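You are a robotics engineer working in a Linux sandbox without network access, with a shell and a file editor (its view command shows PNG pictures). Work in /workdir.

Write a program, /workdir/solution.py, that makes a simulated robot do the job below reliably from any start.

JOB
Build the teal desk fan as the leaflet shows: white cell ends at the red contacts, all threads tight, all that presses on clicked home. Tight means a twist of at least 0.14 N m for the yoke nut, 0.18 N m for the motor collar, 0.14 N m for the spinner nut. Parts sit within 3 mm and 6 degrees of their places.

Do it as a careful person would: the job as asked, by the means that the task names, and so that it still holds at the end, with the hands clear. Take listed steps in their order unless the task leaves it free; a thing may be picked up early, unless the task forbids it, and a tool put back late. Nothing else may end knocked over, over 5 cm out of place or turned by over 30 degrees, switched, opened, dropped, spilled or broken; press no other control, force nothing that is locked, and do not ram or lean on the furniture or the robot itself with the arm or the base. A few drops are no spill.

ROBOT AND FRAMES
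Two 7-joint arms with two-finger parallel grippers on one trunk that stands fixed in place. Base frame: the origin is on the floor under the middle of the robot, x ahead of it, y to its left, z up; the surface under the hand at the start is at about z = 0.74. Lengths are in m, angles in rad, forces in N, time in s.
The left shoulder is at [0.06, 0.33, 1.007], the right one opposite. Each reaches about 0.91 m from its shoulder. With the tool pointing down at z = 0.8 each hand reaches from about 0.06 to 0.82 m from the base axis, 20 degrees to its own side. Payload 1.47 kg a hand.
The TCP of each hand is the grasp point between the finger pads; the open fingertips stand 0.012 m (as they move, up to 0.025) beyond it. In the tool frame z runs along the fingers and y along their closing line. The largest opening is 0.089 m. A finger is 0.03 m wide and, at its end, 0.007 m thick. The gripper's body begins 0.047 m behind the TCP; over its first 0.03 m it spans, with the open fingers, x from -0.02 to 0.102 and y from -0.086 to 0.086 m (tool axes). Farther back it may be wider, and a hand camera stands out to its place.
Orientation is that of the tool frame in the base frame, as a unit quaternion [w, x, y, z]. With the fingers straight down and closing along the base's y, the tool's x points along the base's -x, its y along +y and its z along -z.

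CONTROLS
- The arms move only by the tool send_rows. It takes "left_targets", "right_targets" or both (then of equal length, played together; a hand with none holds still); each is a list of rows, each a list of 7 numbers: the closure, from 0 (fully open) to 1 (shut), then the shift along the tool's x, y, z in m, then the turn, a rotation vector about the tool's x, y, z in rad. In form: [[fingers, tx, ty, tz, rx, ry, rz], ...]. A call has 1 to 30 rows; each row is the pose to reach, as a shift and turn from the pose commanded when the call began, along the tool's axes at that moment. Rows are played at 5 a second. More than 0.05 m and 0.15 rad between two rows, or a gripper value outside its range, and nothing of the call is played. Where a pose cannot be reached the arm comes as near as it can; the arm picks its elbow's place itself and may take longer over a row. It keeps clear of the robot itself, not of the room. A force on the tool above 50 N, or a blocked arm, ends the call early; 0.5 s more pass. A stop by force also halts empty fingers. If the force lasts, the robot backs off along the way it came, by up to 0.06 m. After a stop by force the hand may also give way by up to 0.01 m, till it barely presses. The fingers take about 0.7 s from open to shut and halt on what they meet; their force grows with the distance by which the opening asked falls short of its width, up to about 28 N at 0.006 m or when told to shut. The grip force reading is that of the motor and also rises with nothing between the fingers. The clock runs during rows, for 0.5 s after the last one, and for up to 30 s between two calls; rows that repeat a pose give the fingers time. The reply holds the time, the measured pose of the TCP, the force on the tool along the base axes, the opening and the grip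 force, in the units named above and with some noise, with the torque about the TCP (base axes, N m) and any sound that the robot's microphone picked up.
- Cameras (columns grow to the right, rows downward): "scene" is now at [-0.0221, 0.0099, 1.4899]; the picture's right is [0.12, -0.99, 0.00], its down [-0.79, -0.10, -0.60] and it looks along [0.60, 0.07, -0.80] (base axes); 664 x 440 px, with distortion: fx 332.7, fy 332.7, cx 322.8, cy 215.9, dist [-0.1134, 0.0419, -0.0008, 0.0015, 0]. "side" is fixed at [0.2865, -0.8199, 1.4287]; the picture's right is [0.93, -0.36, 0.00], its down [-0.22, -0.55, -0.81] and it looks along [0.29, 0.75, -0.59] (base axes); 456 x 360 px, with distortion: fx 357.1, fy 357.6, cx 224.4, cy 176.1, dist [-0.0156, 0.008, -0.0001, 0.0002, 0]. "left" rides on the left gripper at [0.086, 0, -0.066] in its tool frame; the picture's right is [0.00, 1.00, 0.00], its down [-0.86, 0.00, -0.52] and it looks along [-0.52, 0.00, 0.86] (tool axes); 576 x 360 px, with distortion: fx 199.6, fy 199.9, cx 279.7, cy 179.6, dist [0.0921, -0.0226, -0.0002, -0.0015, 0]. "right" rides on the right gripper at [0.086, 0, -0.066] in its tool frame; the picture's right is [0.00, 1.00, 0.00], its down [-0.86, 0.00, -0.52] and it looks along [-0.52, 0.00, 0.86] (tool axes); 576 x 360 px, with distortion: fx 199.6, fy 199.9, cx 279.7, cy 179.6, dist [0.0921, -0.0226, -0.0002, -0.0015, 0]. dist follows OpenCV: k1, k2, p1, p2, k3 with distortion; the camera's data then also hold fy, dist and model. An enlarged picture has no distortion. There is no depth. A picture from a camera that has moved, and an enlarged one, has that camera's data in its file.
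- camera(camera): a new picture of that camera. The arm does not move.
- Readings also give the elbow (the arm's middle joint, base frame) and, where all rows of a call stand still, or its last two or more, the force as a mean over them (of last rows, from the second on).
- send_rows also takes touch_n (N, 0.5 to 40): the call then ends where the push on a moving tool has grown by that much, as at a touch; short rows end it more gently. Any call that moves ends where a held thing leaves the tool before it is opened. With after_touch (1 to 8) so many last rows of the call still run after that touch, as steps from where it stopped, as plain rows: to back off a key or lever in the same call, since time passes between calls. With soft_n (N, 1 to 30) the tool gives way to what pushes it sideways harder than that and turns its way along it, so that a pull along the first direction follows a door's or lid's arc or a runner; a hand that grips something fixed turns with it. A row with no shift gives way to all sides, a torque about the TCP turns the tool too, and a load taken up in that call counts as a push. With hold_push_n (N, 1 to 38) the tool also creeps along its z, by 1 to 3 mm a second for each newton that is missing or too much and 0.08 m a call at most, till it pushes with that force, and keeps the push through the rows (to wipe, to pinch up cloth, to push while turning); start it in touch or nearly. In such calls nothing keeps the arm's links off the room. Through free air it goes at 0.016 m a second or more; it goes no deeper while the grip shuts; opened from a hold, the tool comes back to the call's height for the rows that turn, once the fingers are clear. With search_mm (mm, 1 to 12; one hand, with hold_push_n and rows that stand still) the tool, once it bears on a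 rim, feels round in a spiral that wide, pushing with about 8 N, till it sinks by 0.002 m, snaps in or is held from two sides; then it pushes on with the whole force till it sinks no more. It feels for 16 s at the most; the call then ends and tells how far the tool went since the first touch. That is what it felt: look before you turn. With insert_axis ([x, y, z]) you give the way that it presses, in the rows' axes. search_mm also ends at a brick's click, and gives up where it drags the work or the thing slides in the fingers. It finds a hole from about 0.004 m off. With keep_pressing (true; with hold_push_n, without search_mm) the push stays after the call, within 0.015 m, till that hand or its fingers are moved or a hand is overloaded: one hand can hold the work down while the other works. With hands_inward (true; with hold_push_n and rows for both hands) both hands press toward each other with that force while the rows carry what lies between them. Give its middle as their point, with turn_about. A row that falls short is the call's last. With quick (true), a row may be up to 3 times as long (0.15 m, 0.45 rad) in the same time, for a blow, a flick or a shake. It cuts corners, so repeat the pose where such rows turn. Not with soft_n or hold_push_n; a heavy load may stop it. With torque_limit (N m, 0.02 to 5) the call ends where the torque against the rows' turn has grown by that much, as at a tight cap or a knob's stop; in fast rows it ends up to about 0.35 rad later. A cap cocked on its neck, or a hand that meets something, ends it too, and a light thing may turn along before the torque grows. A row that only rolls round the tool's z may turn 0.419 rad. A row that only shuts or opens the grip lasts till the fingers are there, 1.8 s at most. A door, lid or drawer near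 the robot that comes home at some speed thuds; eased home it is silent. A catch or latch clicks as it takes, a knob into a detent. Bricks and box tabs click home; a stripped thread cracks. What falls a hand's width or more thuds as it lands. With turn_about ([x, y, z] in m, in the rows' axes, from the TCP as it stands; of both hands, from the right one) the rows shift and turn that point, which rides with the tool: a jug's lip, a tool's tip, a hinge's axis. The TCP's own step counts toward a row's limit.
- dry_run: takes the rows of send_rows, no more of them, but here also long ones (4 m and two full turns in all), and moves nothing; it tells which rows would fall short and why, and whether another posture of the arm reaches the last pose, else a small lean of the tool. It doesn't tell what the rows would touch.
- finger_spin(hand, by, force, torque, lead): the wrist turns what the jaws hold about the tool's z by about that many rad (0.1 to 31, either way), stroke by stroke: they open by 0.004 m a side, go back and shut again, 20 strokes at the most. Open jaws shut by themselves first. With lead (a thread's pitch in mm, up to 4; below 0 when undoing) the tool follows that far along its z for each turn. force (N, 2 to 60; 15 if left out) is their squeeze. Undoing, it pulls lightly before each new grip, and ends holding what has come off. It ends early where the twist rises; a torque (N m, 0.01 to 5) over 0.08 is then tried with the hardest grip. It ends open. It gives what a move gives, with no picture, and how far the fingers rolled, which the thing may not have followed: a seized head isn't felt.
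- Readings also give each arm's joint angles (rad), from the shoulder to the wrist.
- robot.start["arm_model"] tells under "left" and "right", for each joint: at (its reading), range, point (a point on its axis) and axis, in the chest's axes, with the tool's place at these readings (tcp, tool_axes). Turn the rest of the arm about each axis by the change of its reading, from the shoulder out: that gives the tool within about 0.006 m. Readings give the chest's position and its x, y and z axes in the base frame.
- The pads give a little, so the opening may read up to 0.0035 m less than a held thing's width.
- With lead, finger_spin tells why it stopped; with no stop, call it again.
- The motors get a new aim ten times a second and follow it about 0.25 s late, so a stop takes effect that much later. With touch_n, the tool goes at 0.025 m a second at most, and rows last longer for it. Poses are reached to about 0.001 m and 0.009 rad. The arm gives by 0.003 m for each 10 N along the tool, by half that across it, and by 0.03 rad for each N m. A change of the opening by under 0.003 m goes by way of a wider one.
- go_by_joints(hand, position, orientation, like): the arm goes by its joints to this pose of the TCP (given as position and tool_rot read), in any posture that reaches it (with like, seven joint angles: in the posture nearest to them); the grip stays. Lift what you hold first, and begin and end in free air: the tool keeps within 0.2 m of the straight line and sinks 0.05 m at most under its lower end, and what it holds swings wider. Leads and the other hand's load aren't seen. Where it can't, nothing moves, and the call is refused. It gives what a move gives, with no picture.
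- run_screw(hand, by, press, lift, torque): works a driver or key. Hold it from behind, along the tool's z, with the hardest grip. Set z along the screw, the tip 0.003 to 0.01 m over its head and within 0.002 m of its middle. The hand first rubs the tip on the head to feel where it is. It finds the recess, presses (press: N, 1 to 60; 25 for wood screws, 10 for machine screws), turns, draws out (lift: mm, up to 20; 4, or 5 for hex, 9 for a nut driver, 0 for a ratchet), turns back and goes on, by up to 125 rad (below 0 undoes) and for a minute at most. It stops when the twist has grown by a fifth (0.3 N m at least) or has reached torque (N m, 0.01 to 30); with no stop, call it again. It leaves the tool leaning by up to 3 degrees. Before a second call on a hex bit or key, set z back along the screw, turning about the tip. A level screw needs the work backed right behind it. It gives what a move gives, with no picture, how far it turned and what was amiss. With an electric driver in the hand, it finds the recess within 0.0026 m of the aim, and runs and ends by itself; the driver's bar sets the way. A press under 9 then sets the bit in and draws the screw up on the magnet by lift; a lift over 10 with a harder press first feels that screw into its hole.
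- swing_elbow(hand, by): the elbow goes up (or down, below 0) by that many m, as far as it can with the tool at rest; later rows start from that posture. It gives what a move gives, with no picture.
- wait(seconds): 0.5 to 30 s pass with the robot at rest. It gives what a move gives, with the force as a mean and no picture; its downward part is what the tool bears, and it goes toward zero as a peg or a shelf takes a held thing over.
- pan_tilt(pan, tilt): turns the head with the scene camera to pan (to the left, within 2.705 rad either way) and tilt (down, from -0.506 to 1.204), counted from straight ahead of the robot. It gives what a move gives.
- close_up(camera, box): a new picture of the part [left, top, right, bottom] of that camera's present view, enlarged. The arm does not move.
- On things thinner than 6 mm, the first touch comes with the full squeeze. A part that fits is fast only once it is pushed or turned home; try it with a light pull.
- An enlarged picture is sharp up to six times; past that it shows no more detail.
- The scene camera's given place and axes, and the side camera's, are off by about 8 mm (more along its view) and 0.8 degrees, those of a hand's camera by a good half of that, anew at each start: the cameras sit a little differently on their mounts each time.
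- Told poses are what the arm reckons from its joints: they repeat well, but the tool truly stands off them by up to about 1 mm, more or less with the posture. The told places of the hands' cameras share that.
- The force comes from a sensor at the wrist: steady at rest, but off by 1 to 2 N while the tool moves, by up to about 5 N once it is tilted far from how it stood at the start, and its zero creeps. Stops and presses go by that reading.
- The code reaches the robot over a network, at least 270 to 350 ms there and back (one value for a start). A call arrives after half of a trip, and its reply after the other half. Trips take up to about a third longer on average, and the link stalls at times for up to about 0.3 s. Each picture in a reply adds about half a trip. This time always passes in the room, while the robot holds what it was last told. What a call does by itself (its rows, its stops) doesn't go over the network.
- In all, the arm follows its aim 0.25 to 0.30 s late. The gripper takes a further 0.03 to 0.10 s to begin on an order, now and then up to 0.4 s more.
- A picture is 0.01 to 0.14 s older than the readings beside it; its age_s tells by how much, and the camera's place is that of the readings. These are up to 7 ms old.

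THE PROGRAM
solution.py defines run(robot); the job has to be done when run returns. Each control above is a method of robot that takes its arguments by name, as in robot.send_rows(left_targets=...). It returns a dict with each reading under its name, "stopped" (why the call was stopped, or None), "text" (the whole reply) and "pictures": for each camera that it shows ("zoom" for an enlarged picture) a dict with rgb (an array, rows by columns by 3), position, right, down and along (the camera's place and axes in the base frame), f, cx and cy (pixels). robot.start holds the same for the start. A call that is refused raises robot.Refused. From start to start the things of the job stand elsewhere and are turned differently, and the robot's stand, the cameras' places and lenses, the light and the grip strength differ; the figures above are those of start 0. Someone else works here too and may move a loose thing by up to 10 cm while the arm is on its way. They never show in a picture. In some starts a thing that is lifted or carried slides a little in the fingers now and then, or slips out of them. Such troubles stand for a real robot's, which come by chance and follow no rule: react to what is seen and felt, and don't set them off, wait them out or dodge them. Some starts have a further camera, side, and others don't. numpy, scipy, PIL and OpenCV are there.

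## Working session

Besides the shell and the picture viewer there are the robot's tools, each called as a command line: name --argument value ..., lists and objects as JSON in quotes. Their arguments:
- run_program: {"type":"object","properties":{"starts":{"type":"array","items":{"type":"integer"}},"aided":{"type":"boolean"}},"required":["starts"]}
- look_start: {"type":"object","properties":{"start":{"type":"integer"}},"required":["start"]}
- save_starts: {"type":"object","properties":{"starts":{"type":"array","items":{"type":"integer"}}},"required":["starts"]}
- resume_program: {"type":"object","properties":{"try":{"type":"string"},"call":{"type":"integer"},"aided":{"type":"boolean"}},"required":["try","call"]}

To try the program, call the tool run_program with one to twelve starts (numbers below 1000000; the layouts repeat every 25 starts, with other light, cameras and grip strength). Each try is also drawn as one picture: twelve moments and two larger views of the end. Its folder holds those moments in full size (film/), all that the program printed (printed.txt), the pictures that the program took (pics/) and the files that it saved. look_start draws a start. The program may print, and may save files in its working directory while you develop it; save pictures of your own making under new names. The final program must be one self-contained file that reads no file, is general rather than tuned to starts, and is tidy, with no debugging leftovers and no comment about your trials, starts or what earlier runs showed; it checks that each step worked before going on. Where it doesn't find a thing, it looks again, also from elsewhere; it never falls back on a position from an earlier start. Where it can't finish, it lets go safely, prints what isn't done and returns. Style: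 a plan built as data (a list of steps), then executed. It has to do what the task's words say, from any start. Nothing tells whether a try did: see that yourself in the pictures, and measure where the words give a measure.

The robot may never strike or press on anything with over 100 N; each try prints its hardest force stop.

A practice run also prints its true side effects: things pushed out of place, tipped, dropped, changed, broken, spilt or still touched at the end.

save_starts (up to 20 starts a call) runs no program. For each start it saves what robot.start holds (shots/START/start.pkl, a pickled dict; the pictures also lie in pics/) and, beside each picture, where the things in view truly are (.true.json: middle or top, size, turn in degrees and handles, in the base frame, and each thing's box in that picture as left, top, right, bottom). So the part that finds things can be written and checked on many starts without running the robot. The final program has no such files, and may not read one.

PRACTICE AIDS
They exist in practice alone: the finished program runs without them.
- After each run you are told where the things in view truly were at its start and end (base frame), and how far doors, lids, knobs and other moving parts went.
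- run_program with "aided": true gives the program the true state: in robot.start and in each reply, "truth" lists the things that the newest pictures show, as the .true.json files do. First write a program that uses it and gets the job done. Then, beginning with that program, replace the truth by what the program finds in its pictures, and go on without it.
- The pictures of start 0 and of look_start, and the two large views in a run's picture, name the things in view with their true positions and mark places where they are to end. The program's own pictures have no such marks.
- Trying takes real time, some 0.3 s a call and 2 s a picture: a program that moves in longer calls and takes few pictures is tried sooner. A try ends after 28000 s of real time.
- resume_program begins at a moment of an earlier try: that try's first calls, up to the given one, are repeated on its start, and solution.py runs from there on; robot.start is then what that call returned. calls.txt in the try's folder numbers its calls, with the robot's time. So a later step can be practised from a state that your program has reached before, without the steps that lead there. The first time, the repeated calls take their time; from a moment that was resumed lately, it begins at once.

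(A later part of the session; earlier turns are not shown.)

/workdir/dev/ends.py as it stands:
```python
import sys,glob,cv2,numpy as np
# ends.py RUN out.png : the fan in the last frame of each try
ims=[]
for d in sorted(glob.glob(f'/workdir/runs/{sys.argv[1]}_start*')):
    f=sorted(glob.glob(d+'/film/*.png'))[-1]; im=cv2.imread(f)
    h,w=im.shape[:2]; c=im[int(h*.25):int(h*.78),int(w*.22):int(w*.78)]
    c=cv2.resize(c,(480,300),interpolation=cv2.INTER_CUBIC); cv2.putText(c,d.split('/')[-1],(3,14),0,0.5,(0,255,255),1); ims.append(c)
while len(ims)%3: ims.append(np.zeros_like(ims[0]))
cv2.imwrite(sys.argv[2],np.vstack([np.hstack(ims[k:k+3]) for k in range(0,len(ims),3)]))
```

run_program --starts '[157,158,159,160,161,162,163,164]'

```text
start 157: the program ran to its end; ended at 1412 s after 780 calls; force stops 0; side effects: none; picture: runs/040_start157/film.png
truly, at the start (base frame, m): desk fan base middle [0.6, -0.01, 0.75], turned -90.0 degrees; steel weight middle [0.404, 0.012, 0.75], turned 79.0 degrees; steel weight middle [0.836, -0.326, 0.75], turned -132.0 degrees; fan yoke middle [0.759, -0.341, 0.795], turned -93.0 degrees; fan drum middle [0.748, 0.143, 0.766], turned -89.0 degrees; fan motor middle [0.511, -0.289, 0.767], turned -60.0 degrees; desk fan impeller middle [0.401, 0.33, 0.749], turned -22.0 degrees; fan cell middle [0.616, -0.126, 0.749], turned -141.0 degrees; fan cell middle [0.623, -0.283, 0.749], turned -87.0 degrees; dial board middle [0.481, -0.065, 0.758], turned -89.0 degrees; base shell middle [0.6, 0.171, 0.765], turned 88.0 degrees; control knob middle [0.707, -0.067, 0.747], turned 46.0 degrees; control knob middle [0.453, 0.131, 0.747], turned 13.0 degrees; yoke nut middle [0.4, -0.347, 0.748], turned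 115.0 degrees; pivot clip middle [0.763, -0.069, 0.747], turned -69.0 degrees; pivot clip middle [0.613, -0.208, 0.747], turned -10.0 degrees
truly, at the end (base frame, m): desk fan base middle [0.38, 0.011, 0.75], turned -92.0 degrees; steel weight middle [0.396, 0.061, 0.754], turned 88.0 degrees; steel weight middle [0.392, -0.04, 0.754], turned -93.0 degrees; fan yoke middle [0.394, 0.011, 0.829], turned -93.0 degrees; fan drum middle [0.394, 0.011, 0.866], turned -93.0 degrees; fan motor middle [0.394, 0.012, 0.871], turned -93.0 degrees; desk fan impeller middle [0.394, 0.012, 0.88], turned -48.0 degrees; fan cell middle [0.376, 0.011, 0.758], turned -92.0 degrees; fan cell middle [0.41, 0.01, 0.757], turned -93.0 degrees; dial board middle [0.338, 0.013, 0.766], turned -92.0 degrees; base shell middle [0.38, 0.011, 0.772], turned -92.0 degrees; control knob middle [0.337, -0.009, 0.782], turned 29.0 degrees; control knob middle [0.339, 0.035, 0.782], turned 72.0 degrees; yoke nut middle [0.394, 0.01, 0.788], turned 171.0 degrees; pivot clip middle [0.39, -0.065, 0.887], turned 88.0 degrees; pivot clip middle [0.398, 0.087, 0.887], turned 87.0 degrees
motor: the motor has slipped out of the fingers
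All steps are done.
calls 780 real 2585 cpu 152

start 158: the program ran to its end; ended at 1605 s after 877 calls; force stops 0; side effects: none; picture: runs/040_start158/film.png
truly, at the start (base frame, m): desk fan base middle [0.729, -0.232, 0.75], turned 100.0 degrees; steel weight middle [0.674, -0.532, 0.75], turned -89.0 degrees; steel weight middle [0.57, -0.573, 0.75], turned 9.0 degrees; fan yoke middle [0.785, -0.432, 0.795], turned -89.0 degrees; fan drum middle [0.793, 0.058, 0.766], turned -91.0 degrees; fan motor middle [0.507, -0.192, 0.767], turned 172.0 degrees; desk fan impeller middle [0.405, 0.237, 0.749], turned 137.0 degrees; fan cell middle [0.652, -0.41, 0.749], turned 140.0 degrees; fan cell middle [0.523, -0.326, 0.749], turned -81.0 degrees; dial board middle [0.904, -0.429, 0.758], turned 122.0 degrees; base shell middle [0.564, -0.047, 0.765], turned -156.0 degrees; control knob middle [0.733, -0.394, 0.747], turned 159.0 degrees; control knob middle [0.698, -0.041, 0.747], turned -86.0 degrees; yoke nut middle [0.674, -0.478, 0.748], turned 179.0 degrees; pivot clip middle [0.522, -0.26, 0.747], turned -152.0 degrees; pivot clip middle [0.571, -0.481, 0.747], turned -159.0 degrees
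truly, at the end (base frame, m): desk fan base middle [0.426, 0.092, 0.75], turned -91.0 degrees; steel weight middle [0.439, 0.04, 0.754], turned 89.0 degrees; steel weight middle [0.441, 0.142, 0.754], turned 89.0 degrees; fan yoke middle [0.44, 0.091, 0.829], turned -92.0 degrees; fan drum middle [0.44, 0.091, 0.866], turned -92.0 degrees; fan motor middle [0.44, 0.091, 0.871], turned 88.0 degrees; desk fan impeller middle [0.44, 0.091, 0.88], turned 169.0 degrees; fan cell middle [0.422, 0.092, 0.757], turned -91.0 degrees; fan cell middle [0.456, 0.091, 0.758], turned -92.0 degrees; dial board middle [0.384, 0.092, 0.766], turned 90.0 degrees; base shell middle [0.426, 0.092, 0.772], turned -91.0 degrees; control knob middle [0.384, 0.07, 0.782], turned 138.0 degrees; control knob middle [0.384, 0.114, 0.782], turned -117.0 degrees; yoke nut middle [0.44, 0.091, 0.788], turned -108.0 degrees; pivot clip middle [0.437, 0.015, 0.887], turned -92.0 degrees; pivot clip middle [0.443, 0.167, 0.887], turned -93.0 degrees
knob: the knob2 has slipped out of the fingers
drum: the drum has slipped out of the fingers
motor: the motor has slipped out of the fingers
grille: the grille has slipped out of the fingers
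All steps are done.
calls 877 real 2962 cpu 117

start 159: the program ran to its end; ended at 1513 s after 819 calls; force stops 0; side effects: none; picture: runs/040_start159/film.png
truly, at the start (base frame, m): desk fan base middle [0.618, -0.023, 0.75], turned -124.0 degrees; steel weight middle [0.648, -0.171, 0.75], turned 37.0 degrees; steel weight middle [0.347, -0.371, 0.75], turned 33.0 degrees; fan yoke middle [0.754, -0.377, 0.795], turned -87.0 degrees; fan drum middle [0.732, 0.217, 0.766], turned -99.0 degrees; fan motor middle [0.359, -0.115, 0.767], turned 38.0 degrees; desk fan impeller middle [0.483, 0.346, 0.749], turned -1.0 degrees; fan cell middle [0.452, -0.046, 0.749], turned -89.0 degrees; fan cell middle [0.531, -0.228, 0.755], turned -68.0 degrees; dial board middle [0.368, -0.211, 0.758], turned -69.0 degrees; base shell middle [0.552, 0.168, 0.765], turned -79.0 degrees; control knob middle [0.594, -0.279, 0.747], turned -7.0 degrees; control knob middle [0.797, -0.032, 0.747], turned 137.0 degrees; yoke nut middle [0.688, -0.348, 0.748], turned 68.0 degrees; pivot clip middle [0.847, -0.383, 0.747], turned -11.0 degrees; pivot clip middle [0.655, -0.268, 0.747], turned 69.0 degrees
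truly, at the end (base frame, m): desk fan base middle [0.35, 0.001, 0.75], turned -91.0 degrees; steel weight middle [0.363, -0.051, 0.754], turned 89.0 degrees; steel weight middle [0.364, 0.051, 0.754], turned 88.0 degrees; fan yoke middle [0.364, 0.0, 0.829], turned -92.0 degrees; fan drum middle [0.364, 0.0, 0.866], turned -92.0 degrees; fan motor middle [0.365, 0.0, 0.871], turned 89.0 degrees; desk fan impeller middle [0.364, 0.0, 0.88], turned 26.0 degrees; fan cell middle [0.346, 0.001, 0.758], turned -91.0 degrees; fan cell middle [0.38, 0.0, 0.757], turned -91.0 degrees; dial board middle [0.308, 0.002, 0.766], turned -91.0 degrees; base shell middle [0.35, 0.001, 0.772], turned -91.0 degrees; control knob middle [0.308, 0.024, 0.782], turned -8.0 degrees; control knob middle [0.307, -0.02, 0.782], turned -149.0 degrees; yoke nut middle [0.364, 0.001, 0.788], turned 124.0 degrees; pivot clip middle [0.367, 0.076, 0.887], turned 88.0 degrees; pivot clip middle [0.362, -0.075, 0.887], turned 89.0 degrees
cell: the fingers did not get the cell2
motor: the motor has slipped out of the fingers
motor: the motor cannot be reached
All steps are done.
calls 819 real 2912 cpu 205

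start 160: the program ran to its end; ended at 1802 s after 1010 calls; force stops 0; side effects: none; picture: runs/040_start160/film.png
truly, at the start (base frame, m): desk fan base middle [0.6, -0.01, 0.75], turned -90.0 degrees; steel weight middle [0.756, -0.058, 0.75], turned 114.0 degrees; steel weight middle [0.661, -0.192, 0.75], turned -115.0 degrees; fan yoke middle [0.814, -0.373, 0.795], turned -114.0 degrees; fan drum middle [0.748, 0.161, 0.766], turned -93.0 degrees; fan motor middle [0.545, -0.313, 0.767], turned -166.0 degrees; desk fan impeller middle [0.523, 0.383, 0.749], turned 60.0 degrees; fan cell middle [0.556, -0.186, 0.755], turned -94.0 degrees; fan cell middle [0.418, -0.049, 0.749], turned -154.0 degrees; dial board middle [0.59, -0.444, 0.758], turned 43.0 degrees; base shell middle [0.531, 0.164, 0.765], turned -91.0 degrees; control knob middle [0.494, -0.072, 0.747], turned -113.0 degrees; control knob middle [0.347, -0.273, 0.747], turned -56.0 degrees; yoke nut middle [0.77, 0.002, 0.748], turned 38.0 degrees; pivot clip middle [0.642, -0.378, 0.747], turned -141.0 degrees; pivot clip middle [0.672, -0.121, 0.747], turned -97.0 degrees
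truly, at the end (base frame, m): desk fan base middle [0.382, 0.081, 0.75], turned -92.0 degrees; steel weight middle [0.394, 0.03, 0.754], turned 87.0 degrees; steel weight middle [0.398, 0.132, 0.754], turned -93.0 degrees; fan yoke middle [0.396, 0.081, 0.829], turned -93.0 degrees; fan drum middle [0.396, 0.081, 0.866], turned -93.0 degrees; fan motor middle [0.396, 0.081, 0.871], turned -94.0 degrees; desk fan impeller middle [0.396, 0.081, 0.88], turned 23.0 degrees; fan cell middle [0.412, 0.08, 0.757], turned -92.0 degrees; fan cell middle [0.378, 0.081, 0.757], turned -92.0 degrees; dial board middle [0.34, 0.083, 0.766], turned 88.0 degrees; base shell middle [0.382, 0.081, 0.772], turned -92.0 degrees; control knob middle [0.339, 0.061, 0.782], turned -176.0 degrees; control knob middle [0.341, 0.105, 0.782], turned -74.0 degrees; yoke nut middle [0.396, 0.081, 0.788], turned -163.0 degrees; pivot clip middle [0.392, 0.005, 0.887], turned -93.0 degrees; pivot clip middle [0.4, 0.157, 0.887], turned -93.0 degrees
yoke: the yoke does not go home
yoke: the yoke does not go home
yoke: the yoke does not go home
motor: the motor has slipped out of the fingers
impeller: the impeller is no longer under the hand as it seemed to be
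All steps are done.
calls 1010 real 3340 cpu 183

start 161: the program ran to its end; ended at 2186 s after 1066 calls; force stops 0; side effects: none; picture: runs/040_start161/film.png
truly, at the start (base frame, m): desk fan base middle [0.588, 0.1, 0.75], turned -90.0 degrees; steel weight middle [0.449, -0.232, 0.75], turned -144.0 degrees; steel weight middle [0.719, -0.006, 0.75], turned 39.0 degrees; fan yoke middle [0.738, -0.272, 0.795], turned -62.0 degrees; fan drum middle [0.672, 0.263, 0.766], turned 173.0 degrees; fan motor middle [0.732, -0.138, 0.767], turned 131.0 degrees; desk fan impeller middle [0.47, 0.457, 0.749], turned 157.0 degrees; fan cell middle [0.613, -0.12, 0.749], turned 76.0 degrees; fan cell middle [0.597, -0.019, 0.749], turned -51.0 degrees; dial board middle [0.39, -0.092, 0.758], turned -34.0 degrees; base shell middle [0.407, 0.163, 0.765], turned 70.0 degrees; control knob middle [0.539, 0.215, 0.747], turned 179.0 degrees; control knob middle [0.626, -0.204, 0.747], turned 32.0 degrees; yoke nut middle [0.694, 0.147, 0.748], turned 165.0 degrees; pivot clip middle [0.522, -0.235, 0.747], turned -61.0 degrees; pivot clip middle [0.618, -0.31, 0.747], turned 74.0 degrees
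truly, at the end (base frame, m): desk fan base middle [0.407, -0.011, 0.75], turned -91.0 degrees; steel weight middle [0.422, 0.04, 0.754], turned -92.0 degrees; steel weight middle [0.42, -0.062, 0.754], turned 89.0 degrees; fan yoke middle [0.422, -0.011, 0.829], turned -91.0 degrees; fan drum middle [0.422, -0.01, 0.866], turned 89.0 degrees; fan motor middle [0.423, -0.01, 0.871], turned 89.0 degrees; desk fan impeller middle [0.47, 0.457, 0.749], turned 157.0 degrees; fan cell middle [0.403, -0.011, 0.758], turned -91.0 degrees; fan cell middle [0.437, -0.011, 0.758], turned -91.0 degrees; dial board middle [0.365, -0.01, 0.766], turned -91.0 degrees; base shell middle [0.407, -0.011, 0.772], turned -91.0 degrees; control knob middle [0.365, 0.012, 0.782], turned 145.0 degrees; control knob middle [0.365, -0.032, 0.782], turned 1.0 degrees; yoke nut middle [0.421, -0.011, 0.788], turned -79.0 degrees; pivot clip middle [0.424, 0.063, 0.891], turned -36.0 degrees; pivot clip middle [0.42, -0.087, 0.887], turned 89.0 degrees
height of the hands: the right hand has not felt the bench
knob: the knob1 is no longer under the hand as it seemed to be
knob: the knob1 is not where it was seen
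clip: the clip1 has slipped out of the fingers
clip: the clip1 is no longer under the hand as it seemed to be
clip: the clip1 is no longer under the hand as it seemed to be
clip: the clip1 is no longer under the hand as it seemed to be
motor collar: the collar has slipped out of the fingers
motor collar: the collar cannot be reached
motor collar: the collar is nowhere to be seen
motor collar: the collar cannot be reached
Traceback (most recent call last):
  File "solution.py", line 2942, in run
    _run(DEV['robot'])
    ~~~~^^^^^^^^^^^^^^
  File "solution.py", line 2795, in run
    if not builder.carry_out(step):
           ~~~~~~~~~~~~~~~~~^^^^^^
  File "solution.py", line 2930, in dev_carry_out
    return _carry_out(builder, step)
  File "solution.py", line 2379, in carry_out
    self.recover(step)
    ~~~~~~~~~~~~^^^^^^
  File "solution.py", line 2400, in recover
    self.find(part)
    ~~~~~~~~~^^^^^^
  File "solution.py", line 2205, in find
    pictures = self.two_views(centre, min(radius, 0.16), side)
  File "solution.py", line 2171, in two_views
    self.check(arm, arm.follow(second))
                    ~~~~~~~~~~^^^^^^^^
  File "solution.py", line 1191, in follow
    reply = self.note(self.robot.send_rows(**{self.side + "_targets": rows.tolist()}, **options))
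                      ~~~~~~~~~~~~~~~~~~~~^^^^^^^^^^^^^^^^^^^^^^^^^^^^^^^^^^^^^^^^^^^^^^^^^^^^^^
  File "solution.py", line 2870, in call
    raise KeyboardInterrupt('too long')
KeyboardInterrupt: too long

calls 1067 real 3501 cpu 594

start 162: the program ran to its end; ended at 1607 s after 884 calls; force stops 0; side effects: none; picture: runs/040_start162/film.png
truly, at the start (base frame, m): desk fan base middle [0.6, -0.06, 0.75], turned -90.0 degrees; steel weight middle [0.39, -0.308, 0.75], turned 120.0 degrees; steel weight middle [0.656, -0.451, 0.75], turned -113.0 degrees; fan yoke middle [0.762, -0.432, 0.795], turned -83.0 degrees; fan drum middle [0.743, 0.127, 0.766], turned -87.0 degrees; fan motor middle [0.383, -0.139, 0.767], turned -45.0 degrees; desk fan impeller middle [0.438, 0.355, 0.749], turned 88.0 degrees; fan cell middle [0.489, -0.307, 0.749], turned 16.0 degrees; fan cell middle [0.508, -0.093, 0.749], turned 83.0 degrees; dial board middle [0.424, -0.497, 0.758], turned -153.0 degrees; base shell middle [0.482, 0.115, 0.765], turned -67.0 degrees; control knob middle [0.642, -0.262, 0.747], turned -72.0 degrees; control knob middle [0.739, -0.128, 0.747], turned -37.0 degrees; yoke nut middle [0.782, -0.075, 0.748], turned 64.0 degrees; pivot clip middle [0.588, -0.363, 0.747], turned -95.0 degrees; pivot clip middle [0.501, -0.451, 0.747], turned -102.0 degrees
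truly, at the end (base frame, m): desk fan base middle [0.406, 0.045, 0.75], turned -92.0 degrees; steel weight middle [0.422, 0.096, 0.754], turned -92.0 degrees; steel weight middle [0.418, -0.007, 0.754], turned 88.0 degrees; fan yoke middle [0.42, 0.044, 0.829], turned -92.0 degrees; fan drum middle [0.42, 0.045, 0.866], turned -92.0 degrees; fan motor middle [0.42, 0.045, 0.871], turned -93.0 degrees; desk fan impeller middle [0.421, 0.044, 0.88], turned 169.0 degrees; fan cell middle [0.402, 0.045, 0.758], turned -92.0 degrees; fan cell middle [0.436, 0.044, 0.758], turned -92.0 degrees; dial board middle [0.364, 0.046, 0.766], turned -92.0 degrees; base shell middle [0.406, 0.045, 0.772], turned -92.0 degrees; control knob middle [0.365, 0.068, 0.782], turned -74.0 degrees; control knob middle [0.364, 0.024, 0.782], turned -54.0 degrees; yoke nut middle [0.42, 0.044, 0.788], turned 107.0 degrees; pivot clip middle [0.419, 0.12, 0.891], turned -69.0 degrees; pivot clip middle [0.417, -0.032, 0.887], turned 88.0 degrees
clip: the clip1 has slipped out of the fingers
impeller: the impeller has slipped out of the fingers
yoke square on the shell: the clip1 is not where it was
yoke square on the shell: the clip1 is not where it was
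yoke square on the shell: the clip1 is not where it was
yoke square on the shell: the clip1 is not where it was
yoke square on the shell: the clip1 is not where it was
yoke square on the shell: the clip1 is not where it was
yoke square on the shell: the clip1 is not where it was
All steps are done.
calls 884 real 2856 cpu 162

start 163: the program ran to its end; ended at 1982 s after 1018 calls; force stops 0; side effects: none; picture: runs/040_start163/film.png
truly, at the start (base frame, m): desk fan base middle [0.6, 0.09, 0.75], turned -90.0 degrees; steel weight middle [0.691, -0.017, 0.75], turned 178.0 degrees; steel weight middle [0.829, -0.224, 0.75], turned 10.0 degrees; fan yoke middle [0.757, -0.202, 0.795], turned -79.0 degrees; fan drum middle [0.705, 0.304, 0.766], turned -93.0 degrees; fan motor middle [0.294, -0.021, 0.767], turned 156.0 degrees; desk fan impeller middle [0.471, 0.48, 0.749], turned -8.0 degrees; fan cell middle [0.455, -0.128, 0.749], turned -102.0 degrees; fan cell middle [0.586, -0.068, 0.757], turned 82.0 degrees; dial board middle [0.382, -0.105, 0.758], turned -163.0 degrees; base shell middle [0.543, 0.281, 0.765], turned 90.0 degrees; control knob middle [0.462, 0.159, 0.747], turned -54.0 degrees; control knob middle [0.534, -0.317, 0.747], turned 15.0 degrees; yoke nut middle [0.409, 0.022, 0.748], turned -89.0 degrees; pivot clip middle [0.666, -0.168, 0.747], turned -148.0 degrees; pivot clip middle [0.666, -0.237, 0.747], turned -72.0 degrees
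truly, at the end (base frame, m): desk fan base middle [0.409, 0.012, 0.75], turned -92.0 degrees; steel weight middle [0.424, 0.063, 0.754], turned -92.0 degrees; steel weight middle [0.421, -0.039, 0.754], turned 88.0 degrees; fan yoke middle [0.424, 0.012, 0.829], turned -92.0 degrees; fan drum middle [0.424, 0.012, 0.866], turned -92.0 degrees; fan motor middle [0.424, 0.012, 0.871], turned 88.0 degrees; desk fan impeller middle [0.423, 0.012, 0.88], turned -47.0 degrees; fan cell middle [0.405, 0.013, 0.757], turned -92.0 degrees; fan cell middle [0.439, 0.012, 0.758], turned -92.0 degrees; dial board middle [0.367, 0.014, 0.766], turned 88.0 degrees; base shell middle [0.409, 0.012, 0.772], turned -92.0 degrees; control knob middle [0.368, 0.036, 0.782], turned -27.0 degrees; control knob middle [0.367, -0.008, 0.782], turned 14.0 degrees; yoke nut middle [0.423, 0.012, 0.788], turned 6.0 degrees; pivot clip middle [0.427, 0.088, 0.887], turned -93.0 degrees; pivot clip middle [0.42, -0.064, 0.887], turned 88.0 degrees
motor: the motor has slipped out of the fingers
grille: the grille has slipped out of the fingers
grille: the grille is nowhere to be seen
 in run
    if not builder.carry_out(step):
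           ~~~~~~~~~~~~~~~~~^^^^^^
  File "solution.py", line 2930, in dev_carry_out
    return _carry_out(builder, step)
  File "solution.py", line 2379, in carry_out
    self.recover(step)
    ~~~~~~~~~~~~^^^^^^
  File "solution.py", line 2400, in recover
    self.find(part)
    ~~~~~~~~~^^^^^^
  File "solution.py", line 2205, in find
    pictures = self.two_views(centre, min(radius, 0.16), side)
  File "solution.py", line 2169, in two_views
    self.travel(arm, first)
    ~~~~~~~~~~~^^^^^^^^^^^^
  File "solution.py", line 1962, in travel
    self.check(arm, arm.swing(T))
                    ~~~~~~~~~^^^
  File "solution.py", line 1204, in swing
    reply = self.note(self.robot.go_by_joints(
                      ~~~~~~~~~~~~~~~~~~~~~~~^
        hand=self.side, position=raised(T, -self.rise)[:3, 3].tolist(),
        ^^^^^^^^^^^^^^^^^^^^^^^^^^^^^^^^^^^^^^^^^^^^^^^^^^^^^^^^^^^^^^^
        orientation=[float(v) for v in (w, x, y, z)], like=joints.tolist()))
        ^^^^^^^^^^^^^^^^^^^^^^^^^^^^^^^^^^^^^^^^^^^^^^^^^^^^^^^^^^^^^^^^^^^
  File "solution.py", line 2870, in call
    raise KeyboardInterrupt('too long')
KeyboardInterrupt: too long

calls 1019 real 3504 cpu 385

start 164: the program ran to its end; ended at 2313 s after 1221 calls; force stops 0; side effects: none; picture: runs/040_start164/film.png
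truly, at the start (base frame, m): desk fan base middle [0.579, 0.106, 0.75], turned -89.0 degrees; steel weight middle [0.572, 0.223, 0.75], turned 169.0 degrees; steel weight middle [0.683, -0.312, 0.75], turned -130.0 degrees; fan yoke middle [0.746, -0.293, 0.795], turned -89.0 degrees; fan drum middle [0.708, 0.312, 0.766], turned -97.0 degrees; fan motor middle [0.538, -0.261, 0.767], turned 159.0 degrees; desk fan impeller middle [0.469, 0.459, 0.749], turned 133.0 degrees; fan cell middle [0.589, -0.08, 0.755], turned -57.0 degrees; fan cell middle [0.459, -0.204, 0.749], turned 22.0 degrees; dial board middle [0.439, -0.038, 0.758], turned 86.0 degrees; base shell middle [0.378, 0.233, 0.765], turned 9.0 degrees; control knob middle [0.791, 0.034, 0.747], turned 110.0 degrees; control knob middle [0.871, -0.271, 0.747], turned 12.0 degrees; yoke nut middle [0.665, -0.018, 0.748], turned 111.0 degrees; pivot clip middle [0.595, -0.303, 0.747], turned -76.0 degrees; pivot clip middle [0.593, -0.356, 0.747], turned 44.0 degrees
truly, at the end (base frame, m): desk fan base middle [0.442, 0.026, 0.75], turned -72.0 degrees; steel weight middle [0.44, 0.079, 0.754], turned 108.0 degrees; steel weight middle [0.471, -0.019, 0.754], turned -72.0 degrees; fan yoke middle [0.464, 0.034, 0.831], turned -72.0 degrees; fan drum middle [0.47, 0.036, 0.867], turned -72.0 degrees; fan motor middle [0.471, 0.036, 0.872], turned 108.0 degrees; desk fan impeller middle [0.473, 0.037, 0.881], turned 122.0 degrees; fan cell middle [0.471, 0.036, 0.757], turned -72.0 degrees; fan cell middle [0.438, 0.025, 0.758], turned -72.0 degrees; dial board middle [0.402, 0.013, 0.766], turned 108.0 degrees; base shell middle [0.442, 0.026, 0.772], turned -72.0 degrees; control knob middle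 [0.395, 0.034, 0.782], turned -156.0 degrees; control knob middle [0.409, -0.008, 0.782], turned 76.0 degrees; yoke nut middle [0.455, 0.031, 0.788], turned 173.0 degrees; pivot clip middle [0.496, -0.036, 0.888], turned 107.0 degrees; pivot clip middle [0.45, 0.109, 0.888], turned 107.0 degrees
weight: the weight1 has slipped out of the fingers
shell: the shell has slipped out of the fingers
clip: the clip1 has slipped out of the fingers
spinner nut: the spinner has slipped out of the fingers
spinner nut: the spinner is nowhere to be seen
spinner nut: the spinner is nowhere to be seen
 in run
    if not builder.carry_out(step):
           ~~~~~~~~~~~~~~~~~^^^^^^
  File "solution.py", line 2930, in dev_carry_out
    return _carry_out(builder, step)
  File "solution.py", line 2379, in carry_out
    self.recover(step)
    ~~~~~~~~~~~~^^^^^^
  File "solution.py", line 2400, in recover
    self.find(part)
    ~~~~~~~~~^^^^^^
  File "solution.py", line 2205, in find
    pictures = self.two_views(centre, min(radius, 0.16), side)
  File "solution.py", line 2169, in two_views
    self.travel(arm, first)
    ~~~~~~~~~~~^^^^^^^^^^^^
  File "solution.py", line 1962, in travel
    self.check(arm, arm.swing(T))
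                    ~~~~~~~~~^^^
  File "solution.py", line 1204, in swing
    reply = self.note(self.robot.go_by_joints(
                      ~~~~~~~~~~~~~~~~~~~~~~~^
        hand=self.side, position=raised(T, -self.rise)[:3, 3].tolist(),
        ^^^^^^^^^^^^^^^^^^^^^^^^^^^^^^^^^^^^^^^^^^^^^^^^^^^^^^^^^^^^^^^
        orientation=[float(v) for v in (w, x, y, z)], like=joints.tolist()))
        ^^^^^^^^^^^^^^^^^^^^^^^^^^^^^^^^^^^^^^^^^^^^^^^^^^^^^^^^^^^^^^^^^^^
  File "solution.py", line 2870, in call
    raise KeyboardInterrupt('too long')
KeyboardInterrupt: too long

calls 1222 real 3501 cpu 297
```

```bash
cd /workdir; python dev/ends.py 040 /workdir/v/ends.png; awk '/STEP 15/,/STEP 16/' runs/040_start162/log.txt | grep -v "CHANGES\|on mat\|candidates" | cut -c1-170 | head -70; grep -h "LEVELLED" runs/040_*/log.txt
```

```text
[451 784s] === STEP 15 clip 
[455 792s] spot clip1 0.73 #97
[457 795s] last look clip1 0.87 1.00 [ 0.32  0.11  0.    0.    0.   -0.08] #98
[459 798s] shut clip1 30.80 31.00 [ 0.   0.3 -0.1] None 
[462 804s] INJECTED DROP clip1 [ 10.46 -45.58  48.68] 
[463 807s] TROUBLE the clip1 has slipped out of the fingers  
[476 822s] VIEWS clip1 [0.42 0.07 0.82] 0.10 #100
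[476 822s] head 0.79 0.99 [ 1.11  0.2   0.33 -0.41  8.98 -9.98] 
[476 822s] spot collar 0.36 #101
[476 822s] spot motor 0.70 #102
[476 822s] on things clip1 0.87 0.76 1.00 [0.39 0.07 0.85] 0.19 #106
[481 861s] triangulate clip1 0.54 [394.27  72.06 847.21] 0.09 #107
[484 867s] last look clip1 0.35 1.00 [-0.76  0.49  0.    0.    0.   17.45] #108
[486 871s] shut clip1 30.80 31.00 [ 0.1  0.  -0.7] None 
[492 879s] held clip1 SWUNG 0.28 0.46 0.68 [   2.79    0.79    6.82    1.37 -167.23  -20.52] #109
[494 884s] set down [ 0.85  0.4  -0.58] [-0.2  0.   0.3] 
[499 890s] spot clip1 0.66 #110
[499 890s] spot clip1 0.66 #111
[501 894s] last look clip1 0.49 1.00 [ 0.18  0.05  0.    0.    0.   -2.27] #112
[501 894s] spot clip1 0.69 #113
[503 898s] shut clip1 30.80 31.00 [-0.1  0.3  0. ] None 
[507 902s] held clip1 firm 0.57 0.57 0.81 [-0.94  1.01  0.65  0.28  0.43 -2.98] #114
[508 902s] locate yoke 0.81 0.41 [-0.08 -0.45  0.    0.    0.    0.43] 4.05 #115
[510 908s] lower [0.45 0.22 4.35] [-0.2 -0.1  0.7] [] stopped in row 7 (right hand): the force on the tool changed by as much as was asked; the commanded pose now lies on
[511 909s] press 3.55 [0.45 0.42 4.25] [-0.1  0.   1.8] [] 
[512 910s] press 2.64 [0.45 0.22 4.25] [0.  1.1 3.2] [] 
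[513 911s] press 1.59 [0.55 0.32 4.05] [-0.5 -0.2  4.6] [] 
[514 912s] press 0.40 [0.25 0.32 4.05] [0.5 0.5 5.7] [] 
[515 914s] press -0.90 [0.75 0.82 3.85] [-0.1 -0.2  7.6] [] 
[516 915s] press -2.39 [0.45 0.72 3.85] [ 0.1 -0.3  8.2] [] 
[517 916s] press -3.94 [0.55 1.52 3.65] [-0.1 -0.5 10.6] [] 
[517 916s] height 3.65 
[517 916s] NOT HOME 3.65 [] 
[520 918s] held clip1 firm 0.55 0.57 0.85 [-0.36  0.02  0.25  0.23  0.2  -2.26] #116
[521 918s] locate yoke 0.81 0.41 [-0.03 -0.32  0.    0.    0.    1.38] 4.07 #117
[523 924s] lower [0.1  0.59 3.8 ] [-0.1 -0.3  0.8] [] stopped in row 7 (right hand): the force on the tool changed by as much as was asked; the commanded pose now lies on
[524 925s] press 3.02 [ 0.1  -0.11  4.  ] [-0.2  0.3  1.6] [] 
[525 926s] press 2.17 [0.3  0.19 3.9 ] [-0.2 -0.3  3.6] [] 
[526 927s] press 1.12 [0.3  0.29 3.9 ] [-0.2 -0.2  3.7] [] 
[527 928s] press 0.06 [0.3  0.59 3.9 ] [-0.5 -0.4  4.8] [] 
[528 929s] press -1.11 [-0.    0.69  3.8 ] [-0.1 -0.1  7. ] [] 
[529 930s] press -2.50 [0.6  0.89 3.7 ] [-0.6 -0.3  8.3] [] 
[530 931s] press -4.02 [0.6  1.69 3.4 ] [-0.4 -0.5  9.4] [] 
[531 933s] press -5.65 [0.8  1.99 3.2 ] [-0.6  0.1 12. ] ['pop'] 
[531 933s] height 3.20 
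[531 933s] NOT HOME 3.20 ['pop'] 
[534 935s] held clip1 firm 0.55 0.60 0.85 [-0.07 -0.01  0.03  0.17  0.06 -1.14] #118
[535 935s] locate yoke 0.81 0.42 [-0.26 -0.34  0.    0.    0.   -3.59] 3.66 #119
[537 940s] lower [-0.02  0.78  3.98] [-0.1 -0.3  0.9] ['snap'] stopped in row 7 (right hand): the force on the tool changed by as much as was asked; the commanded pose no
[538 942s] press 3.16 [-0.12 -0.22  3.98] [0.  0.7 1.6] ['snap'] 
[539 943s] press 2.27 [0.08 0.08 3.78] [-0.5 -0.4  3.5] ['snap'] 
[540 944s] press 1.19 [0.28 0.38 3.58] [-0.5 -0.6  4.9] ['snap'] 
[541 945s] press -0.03 [0.58 0.38 3.58] [-0.5  0.   6.2] ['snap'] 
[542 946s] press -1.38 [0.48 0.88 3.48] [-0.3 -0.2  7.3] ['snap'] 
[543 947s] press -2.84 [0.68 1.18 3.38] [-0.6  0.  10.2] ['snap'] 
[543 947s] height 3.38 
[547 951s] locate clip1 0.43 0.89 [-6.14  0.74  0.    0.    0.   -4.42] 4.48 #120
[547 951s] after clip1 [ 69.86   0.74 105.5    0.     0.    -4.42] ['snap'] 
[547 951s] CHECKPOINT 16 call 547 real 1614 
[547 951s] === STEP 16 motor 
```

View /workdir/v/ends.png

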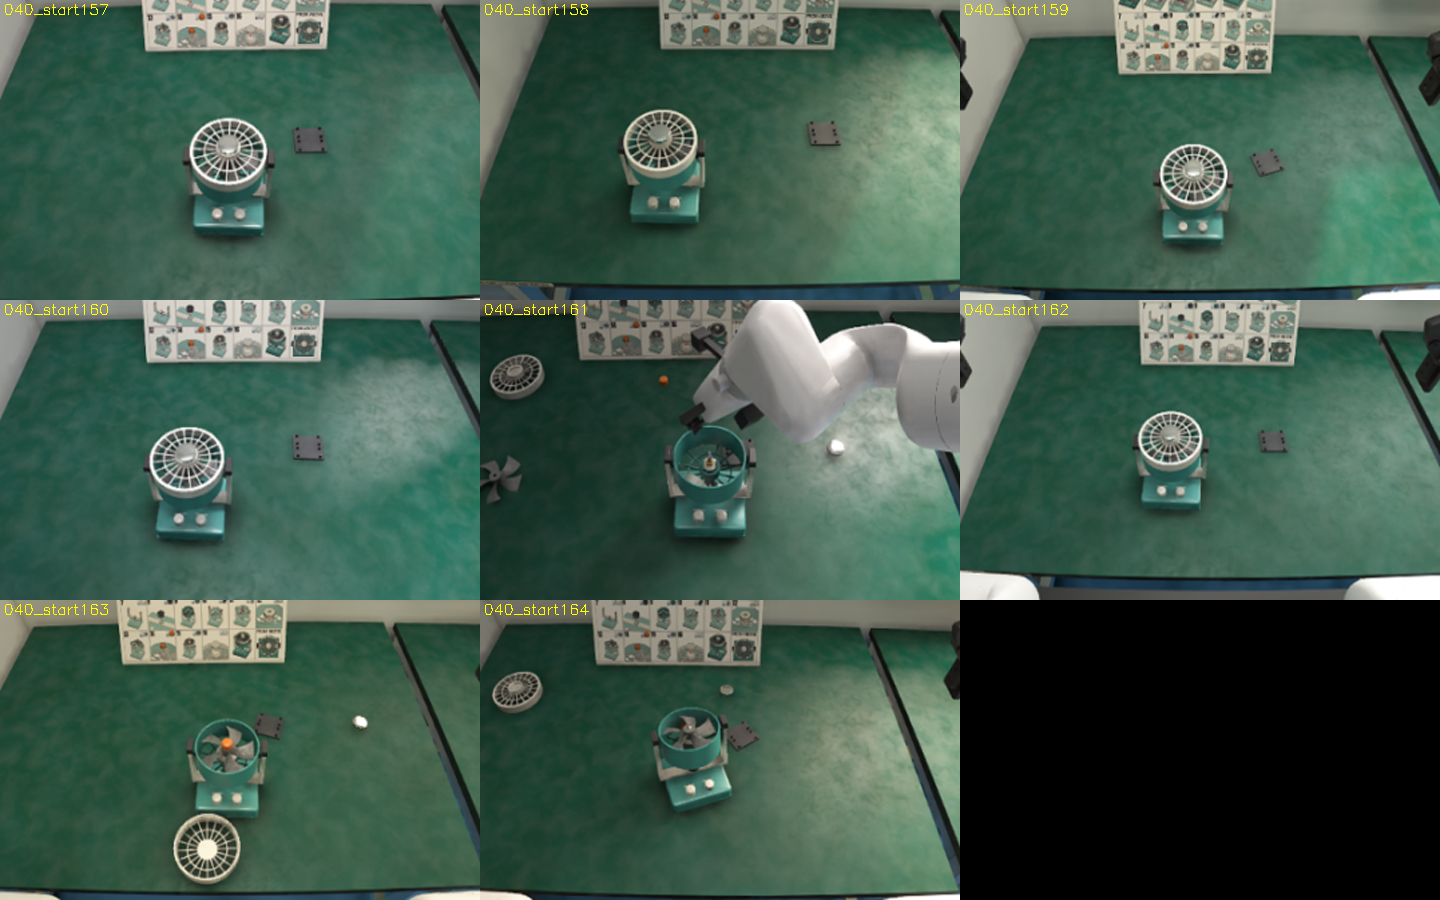

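```bash
cd /workdir; awk '/STEP 14/,/STEP 15/' runs/040_start161/log.txt | grep -v "CHANGES\|on mat\|candidates\| press \|spot [^c]" | cut -c1-150 | head -50; cd runs; python ../dev/mont.py /workdir/v/a.png 4 0.45 040_start162/fits/{107,108,109,111,113,114,120}_*.jpg 040_start162/fits/097_*.jpg; grep -n "TOPPLED\|UNDERSIDES\|def rests" -A6 ../src/parts.py | head -60; sed -n 117,201p ../src/arm.py
```

```text
[473 809s] === STEP 14 clip 
[477 815s] spot clip1 0.91 #106
[479 818s] last look clip1 0.80 1.00 [-0.17  0.13  0.    0.    0.   -4.32] #107
[481 821s] shut clip1 30.80 31.00 [ 0.3 -0.7 -0.3] None 
[483 826s] INJECTED DROP clip1 [39.55 -9.46 49.01] 
[484 827s] TROUBLE the clip1 has slipped out of the fingers  
[494 831s] REFUSED [-0.01 -0.72  0.    1.89  0.01  1.96 -0.01] [ 0.7  -0.2   0.    2.7   1.72 -0.28 -1.34] it found no way there; nothing moved 
[500 847s] VIEWS clip1 [ 0.5  -0.23  0.75] 0.08 #109
[500 847s] head 0.00 0.00 [  -0.    -23.97   -0.42 -240.      0.     -0.  ] 
[500 847s] spot clip1 0.88 #111
[502 852s] spot clip2 0.91 #112
[502 852s] spot clip2 0.91 #113
[504 855s] last look clip2 0.82 1.00 [ 0.23 -0.66  0.    0.    0.    3.16] #114
[504 855s] spot clip2 0.89 #115
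[506 859s] shut clip2 30.80 31.00 [ 0.6 -0.7  0. ] None 
[509 863s] held clip2 firm 0.96 0.95 0.92 [-1.05  0.88  0.06  0.34  0.18 -5.07] #116
[510 863s] locate yoke 0.79 0.29 [ 1.12  0.41  0.    0.    0.   15.04] 1.81 #117
[512 868s] lower [ 0.58 -0.2   1.94] [ 0.5 -0.6  0.1] [] None 
[516 872s] height 0.24 
[520 876s] locate clip2 0.92 0.79 [ 0.29  0.04  0.    0.    0.   -4.77] 2.89 #118
[520 876s] after clip2 [ -76.29   -0.04  105.5     0.      0.   3136.82] ['snap'] 
[520 876s] CHECKPOINT 15 call 520 real 1478 
[520 876s] === STEP 15 clip 
128:TOPPLED = {
129-    WEIGHT: [(0, 90)],
130-    BOARD: [(108, 0)],
131-    KNOB: [(90, 0), (180, 0)],
132-    YOKE: [(90, 0)],
133-    NUT: [(90, 0), (180, 0)],
134-    CLIP: [(0, 90), (90, 0), (180, 0)],
--
143:UNDERSIDES = {KNOB: (disc(4), disc(13), 0), SPINNER: (disc(4), disc(13), 0), NUT: (disc(14), disc(25), 4),
144-              COLLAR: (disc(35), disc(42.5), 0), CLIP: (disc(1) * (7, 24), disc(1) * (11, 30), 0)}
145-
146-
147:def rests(shape):
148-    """The ways in which a shape may come to rest, the upright one first."""
149:    return [np.eye(4)] + [grounded(shape, pose(rotvec=np.radians([*tip, 0]))) for tip in TOPPLED.get(shape, ())]
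        self.mount = inv(self.pose) @ place
        self.aim, self.closure = self.pose, 0.0
        self.calibrated = False
        self.held, self.hold, self.width, self.early = None, None, 0.0, 0.0
        self.free_force, self.free_torque = self.force, self.torque

    def tare(self):
        """Notes what the wrist reads in free air, and starts to listen afresh."""
        self.free_force, self.free_torque, self.sounds = self.force, self.torque, []

    @property
    def push(self):
        """How hard the tool presses down."""
        return self.force[2] - self.free_force[2]

    @property
    def twist(self):
        """How hard the tool twists clockwise, seen from above."""
        return self.torque[2] - self.free_torque[2]

    @property
    def clicked(self):
        return self.sounds[-1:] == ["snap"]

    @property
    def eased(self):
        """The aim that takes the push off the tool."""
        return raised(self.aim, (self.pose - self.aim)[2, 3])

    def solve(self, T):
        """The joint angles for a tool pose, or None if it is out of comfortable reach."""
        upper, fore = math.hypot(*UPPER_ARM), math.hypot(*FOREARM)
        z, tcp = T[:3, 2], T[:3, 3] - self.shoulder
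        front = np.cross(z, np.cross(UP, tcp))
        forward = front = front / norm(front)
        for _ in range(12):
            wrist = tcp - WRIST[1] * z + WRIST[0] * forward
            span = min(norm(wrist), STRETCH)
            if not 0.16 < norm(wrist) < STRETCH + 0.03 or norm(wrist[:2]) < 0.07:
                return None
            azimuth, lean = math.atan2(wrist[1], wrist[0]), math.atan2(norm(wrist[:2]), wrist[2])
            q2 = lean - math.acos((upper ** 2 + span ** 2 - fore ** 2) / (2 * upper * span)) - math.atan2(*UPPER_ARM)
            q24 = lean + math.acos((fore ** 2 + span ** 2 - upper ** 2) / (2 * fore * span)) - math.atan2(*FOREARM)
            along = np.array([math.cos(azimuth) * math.sin(q24), math.sin(azimuth) * math.sin(q24), math.cos(q24)])
            before, forward = forward, along - (along @ z) * z + 1e-3 * math.copysign(1, along @ front) * front
            forward = forward / math.copysign(norm(forward), forward @ front)
            if norm(forward - before) < 2e-3:
                break
        else:
            return None
        hinge, across = np.cross(forward, z), np.array([-math.sin(azimuth), math.cos(azimuth), 0])
        q5 = math.atan2(np.cross(across, hinge) @ along, across @ hinge)
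        q6 = math.atan2(along @ forward, along @ z)
        q7 = math.atan2(-T[:3, 1] @ forward, T[:3, 0] @ forward)
        if span == STRETCH or abs(q7) > ROLL_LIMIT or q24 - q2 > 3.1 or q6 < -1.5 or abs(q2) > 1.9:
            return None
        return np.array([azimuth, q2, 0, q24 - q2, q5, q6, q7]) * [-self.sign, 1, 1, 1, -self.sign, 1, -self.sign]

    def links(self, joints):
        """The tool pose for joint angles, and the places of the elbow and the wrist."""
        rolls = [flat(yaw=-self.sign * angle) for angle in joints[::2]]
        bends = [pose(rotvec=(0, angle, 0)) for angle in joints[1::2]]
        upper, fore, hand = (pose((ahead, 0, up)) for ahead, up in (UPPER_ARM, FOREARM, WRIST))
        elbow = pose(self.shoulder) @ rolls[0] @ bends[0] @ rolls[1] @ upper
        wrist = elbow @ bends[1] @ fore
        return wrist @ rolls[2] @ bends[2] @ hand @ rolls[3] @ flat(yaw=math.pi), elbow[:3, 3], wrist[:3, 3]

    def note(self, reply):
        w, *xyz = reply[self.side + "_tool_rot"]
        told = pose(reply[self.side + "_position"], Rotation.from_quat([*xyz, w]).as_rotvec())
        self.pose, self.camera.place = raised(told, self.rise), told @ self.mount
        self.gap = reply[self.side + "_finger_gap"]
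        self.force = np.array(reply[self.side + "_wrist_force"])
        self.torque = np.array(reply[self.side + "_wrist_torque"])
        self.joints = np.array(reply[self.side + "_joint angles"])
        for line in reply.get("text", "").splitlines():
            if line.startswith("heard"):
                self.sounds += re.findall("snap|pop|crack", line)
        return reply

    def correct_height(self, error):
        """Notes that the tool stands by error higher than was thought."""
        self.rise += error
        self.pose, self.aim = raised(self.pose, error), raised(self.aim, error)
```

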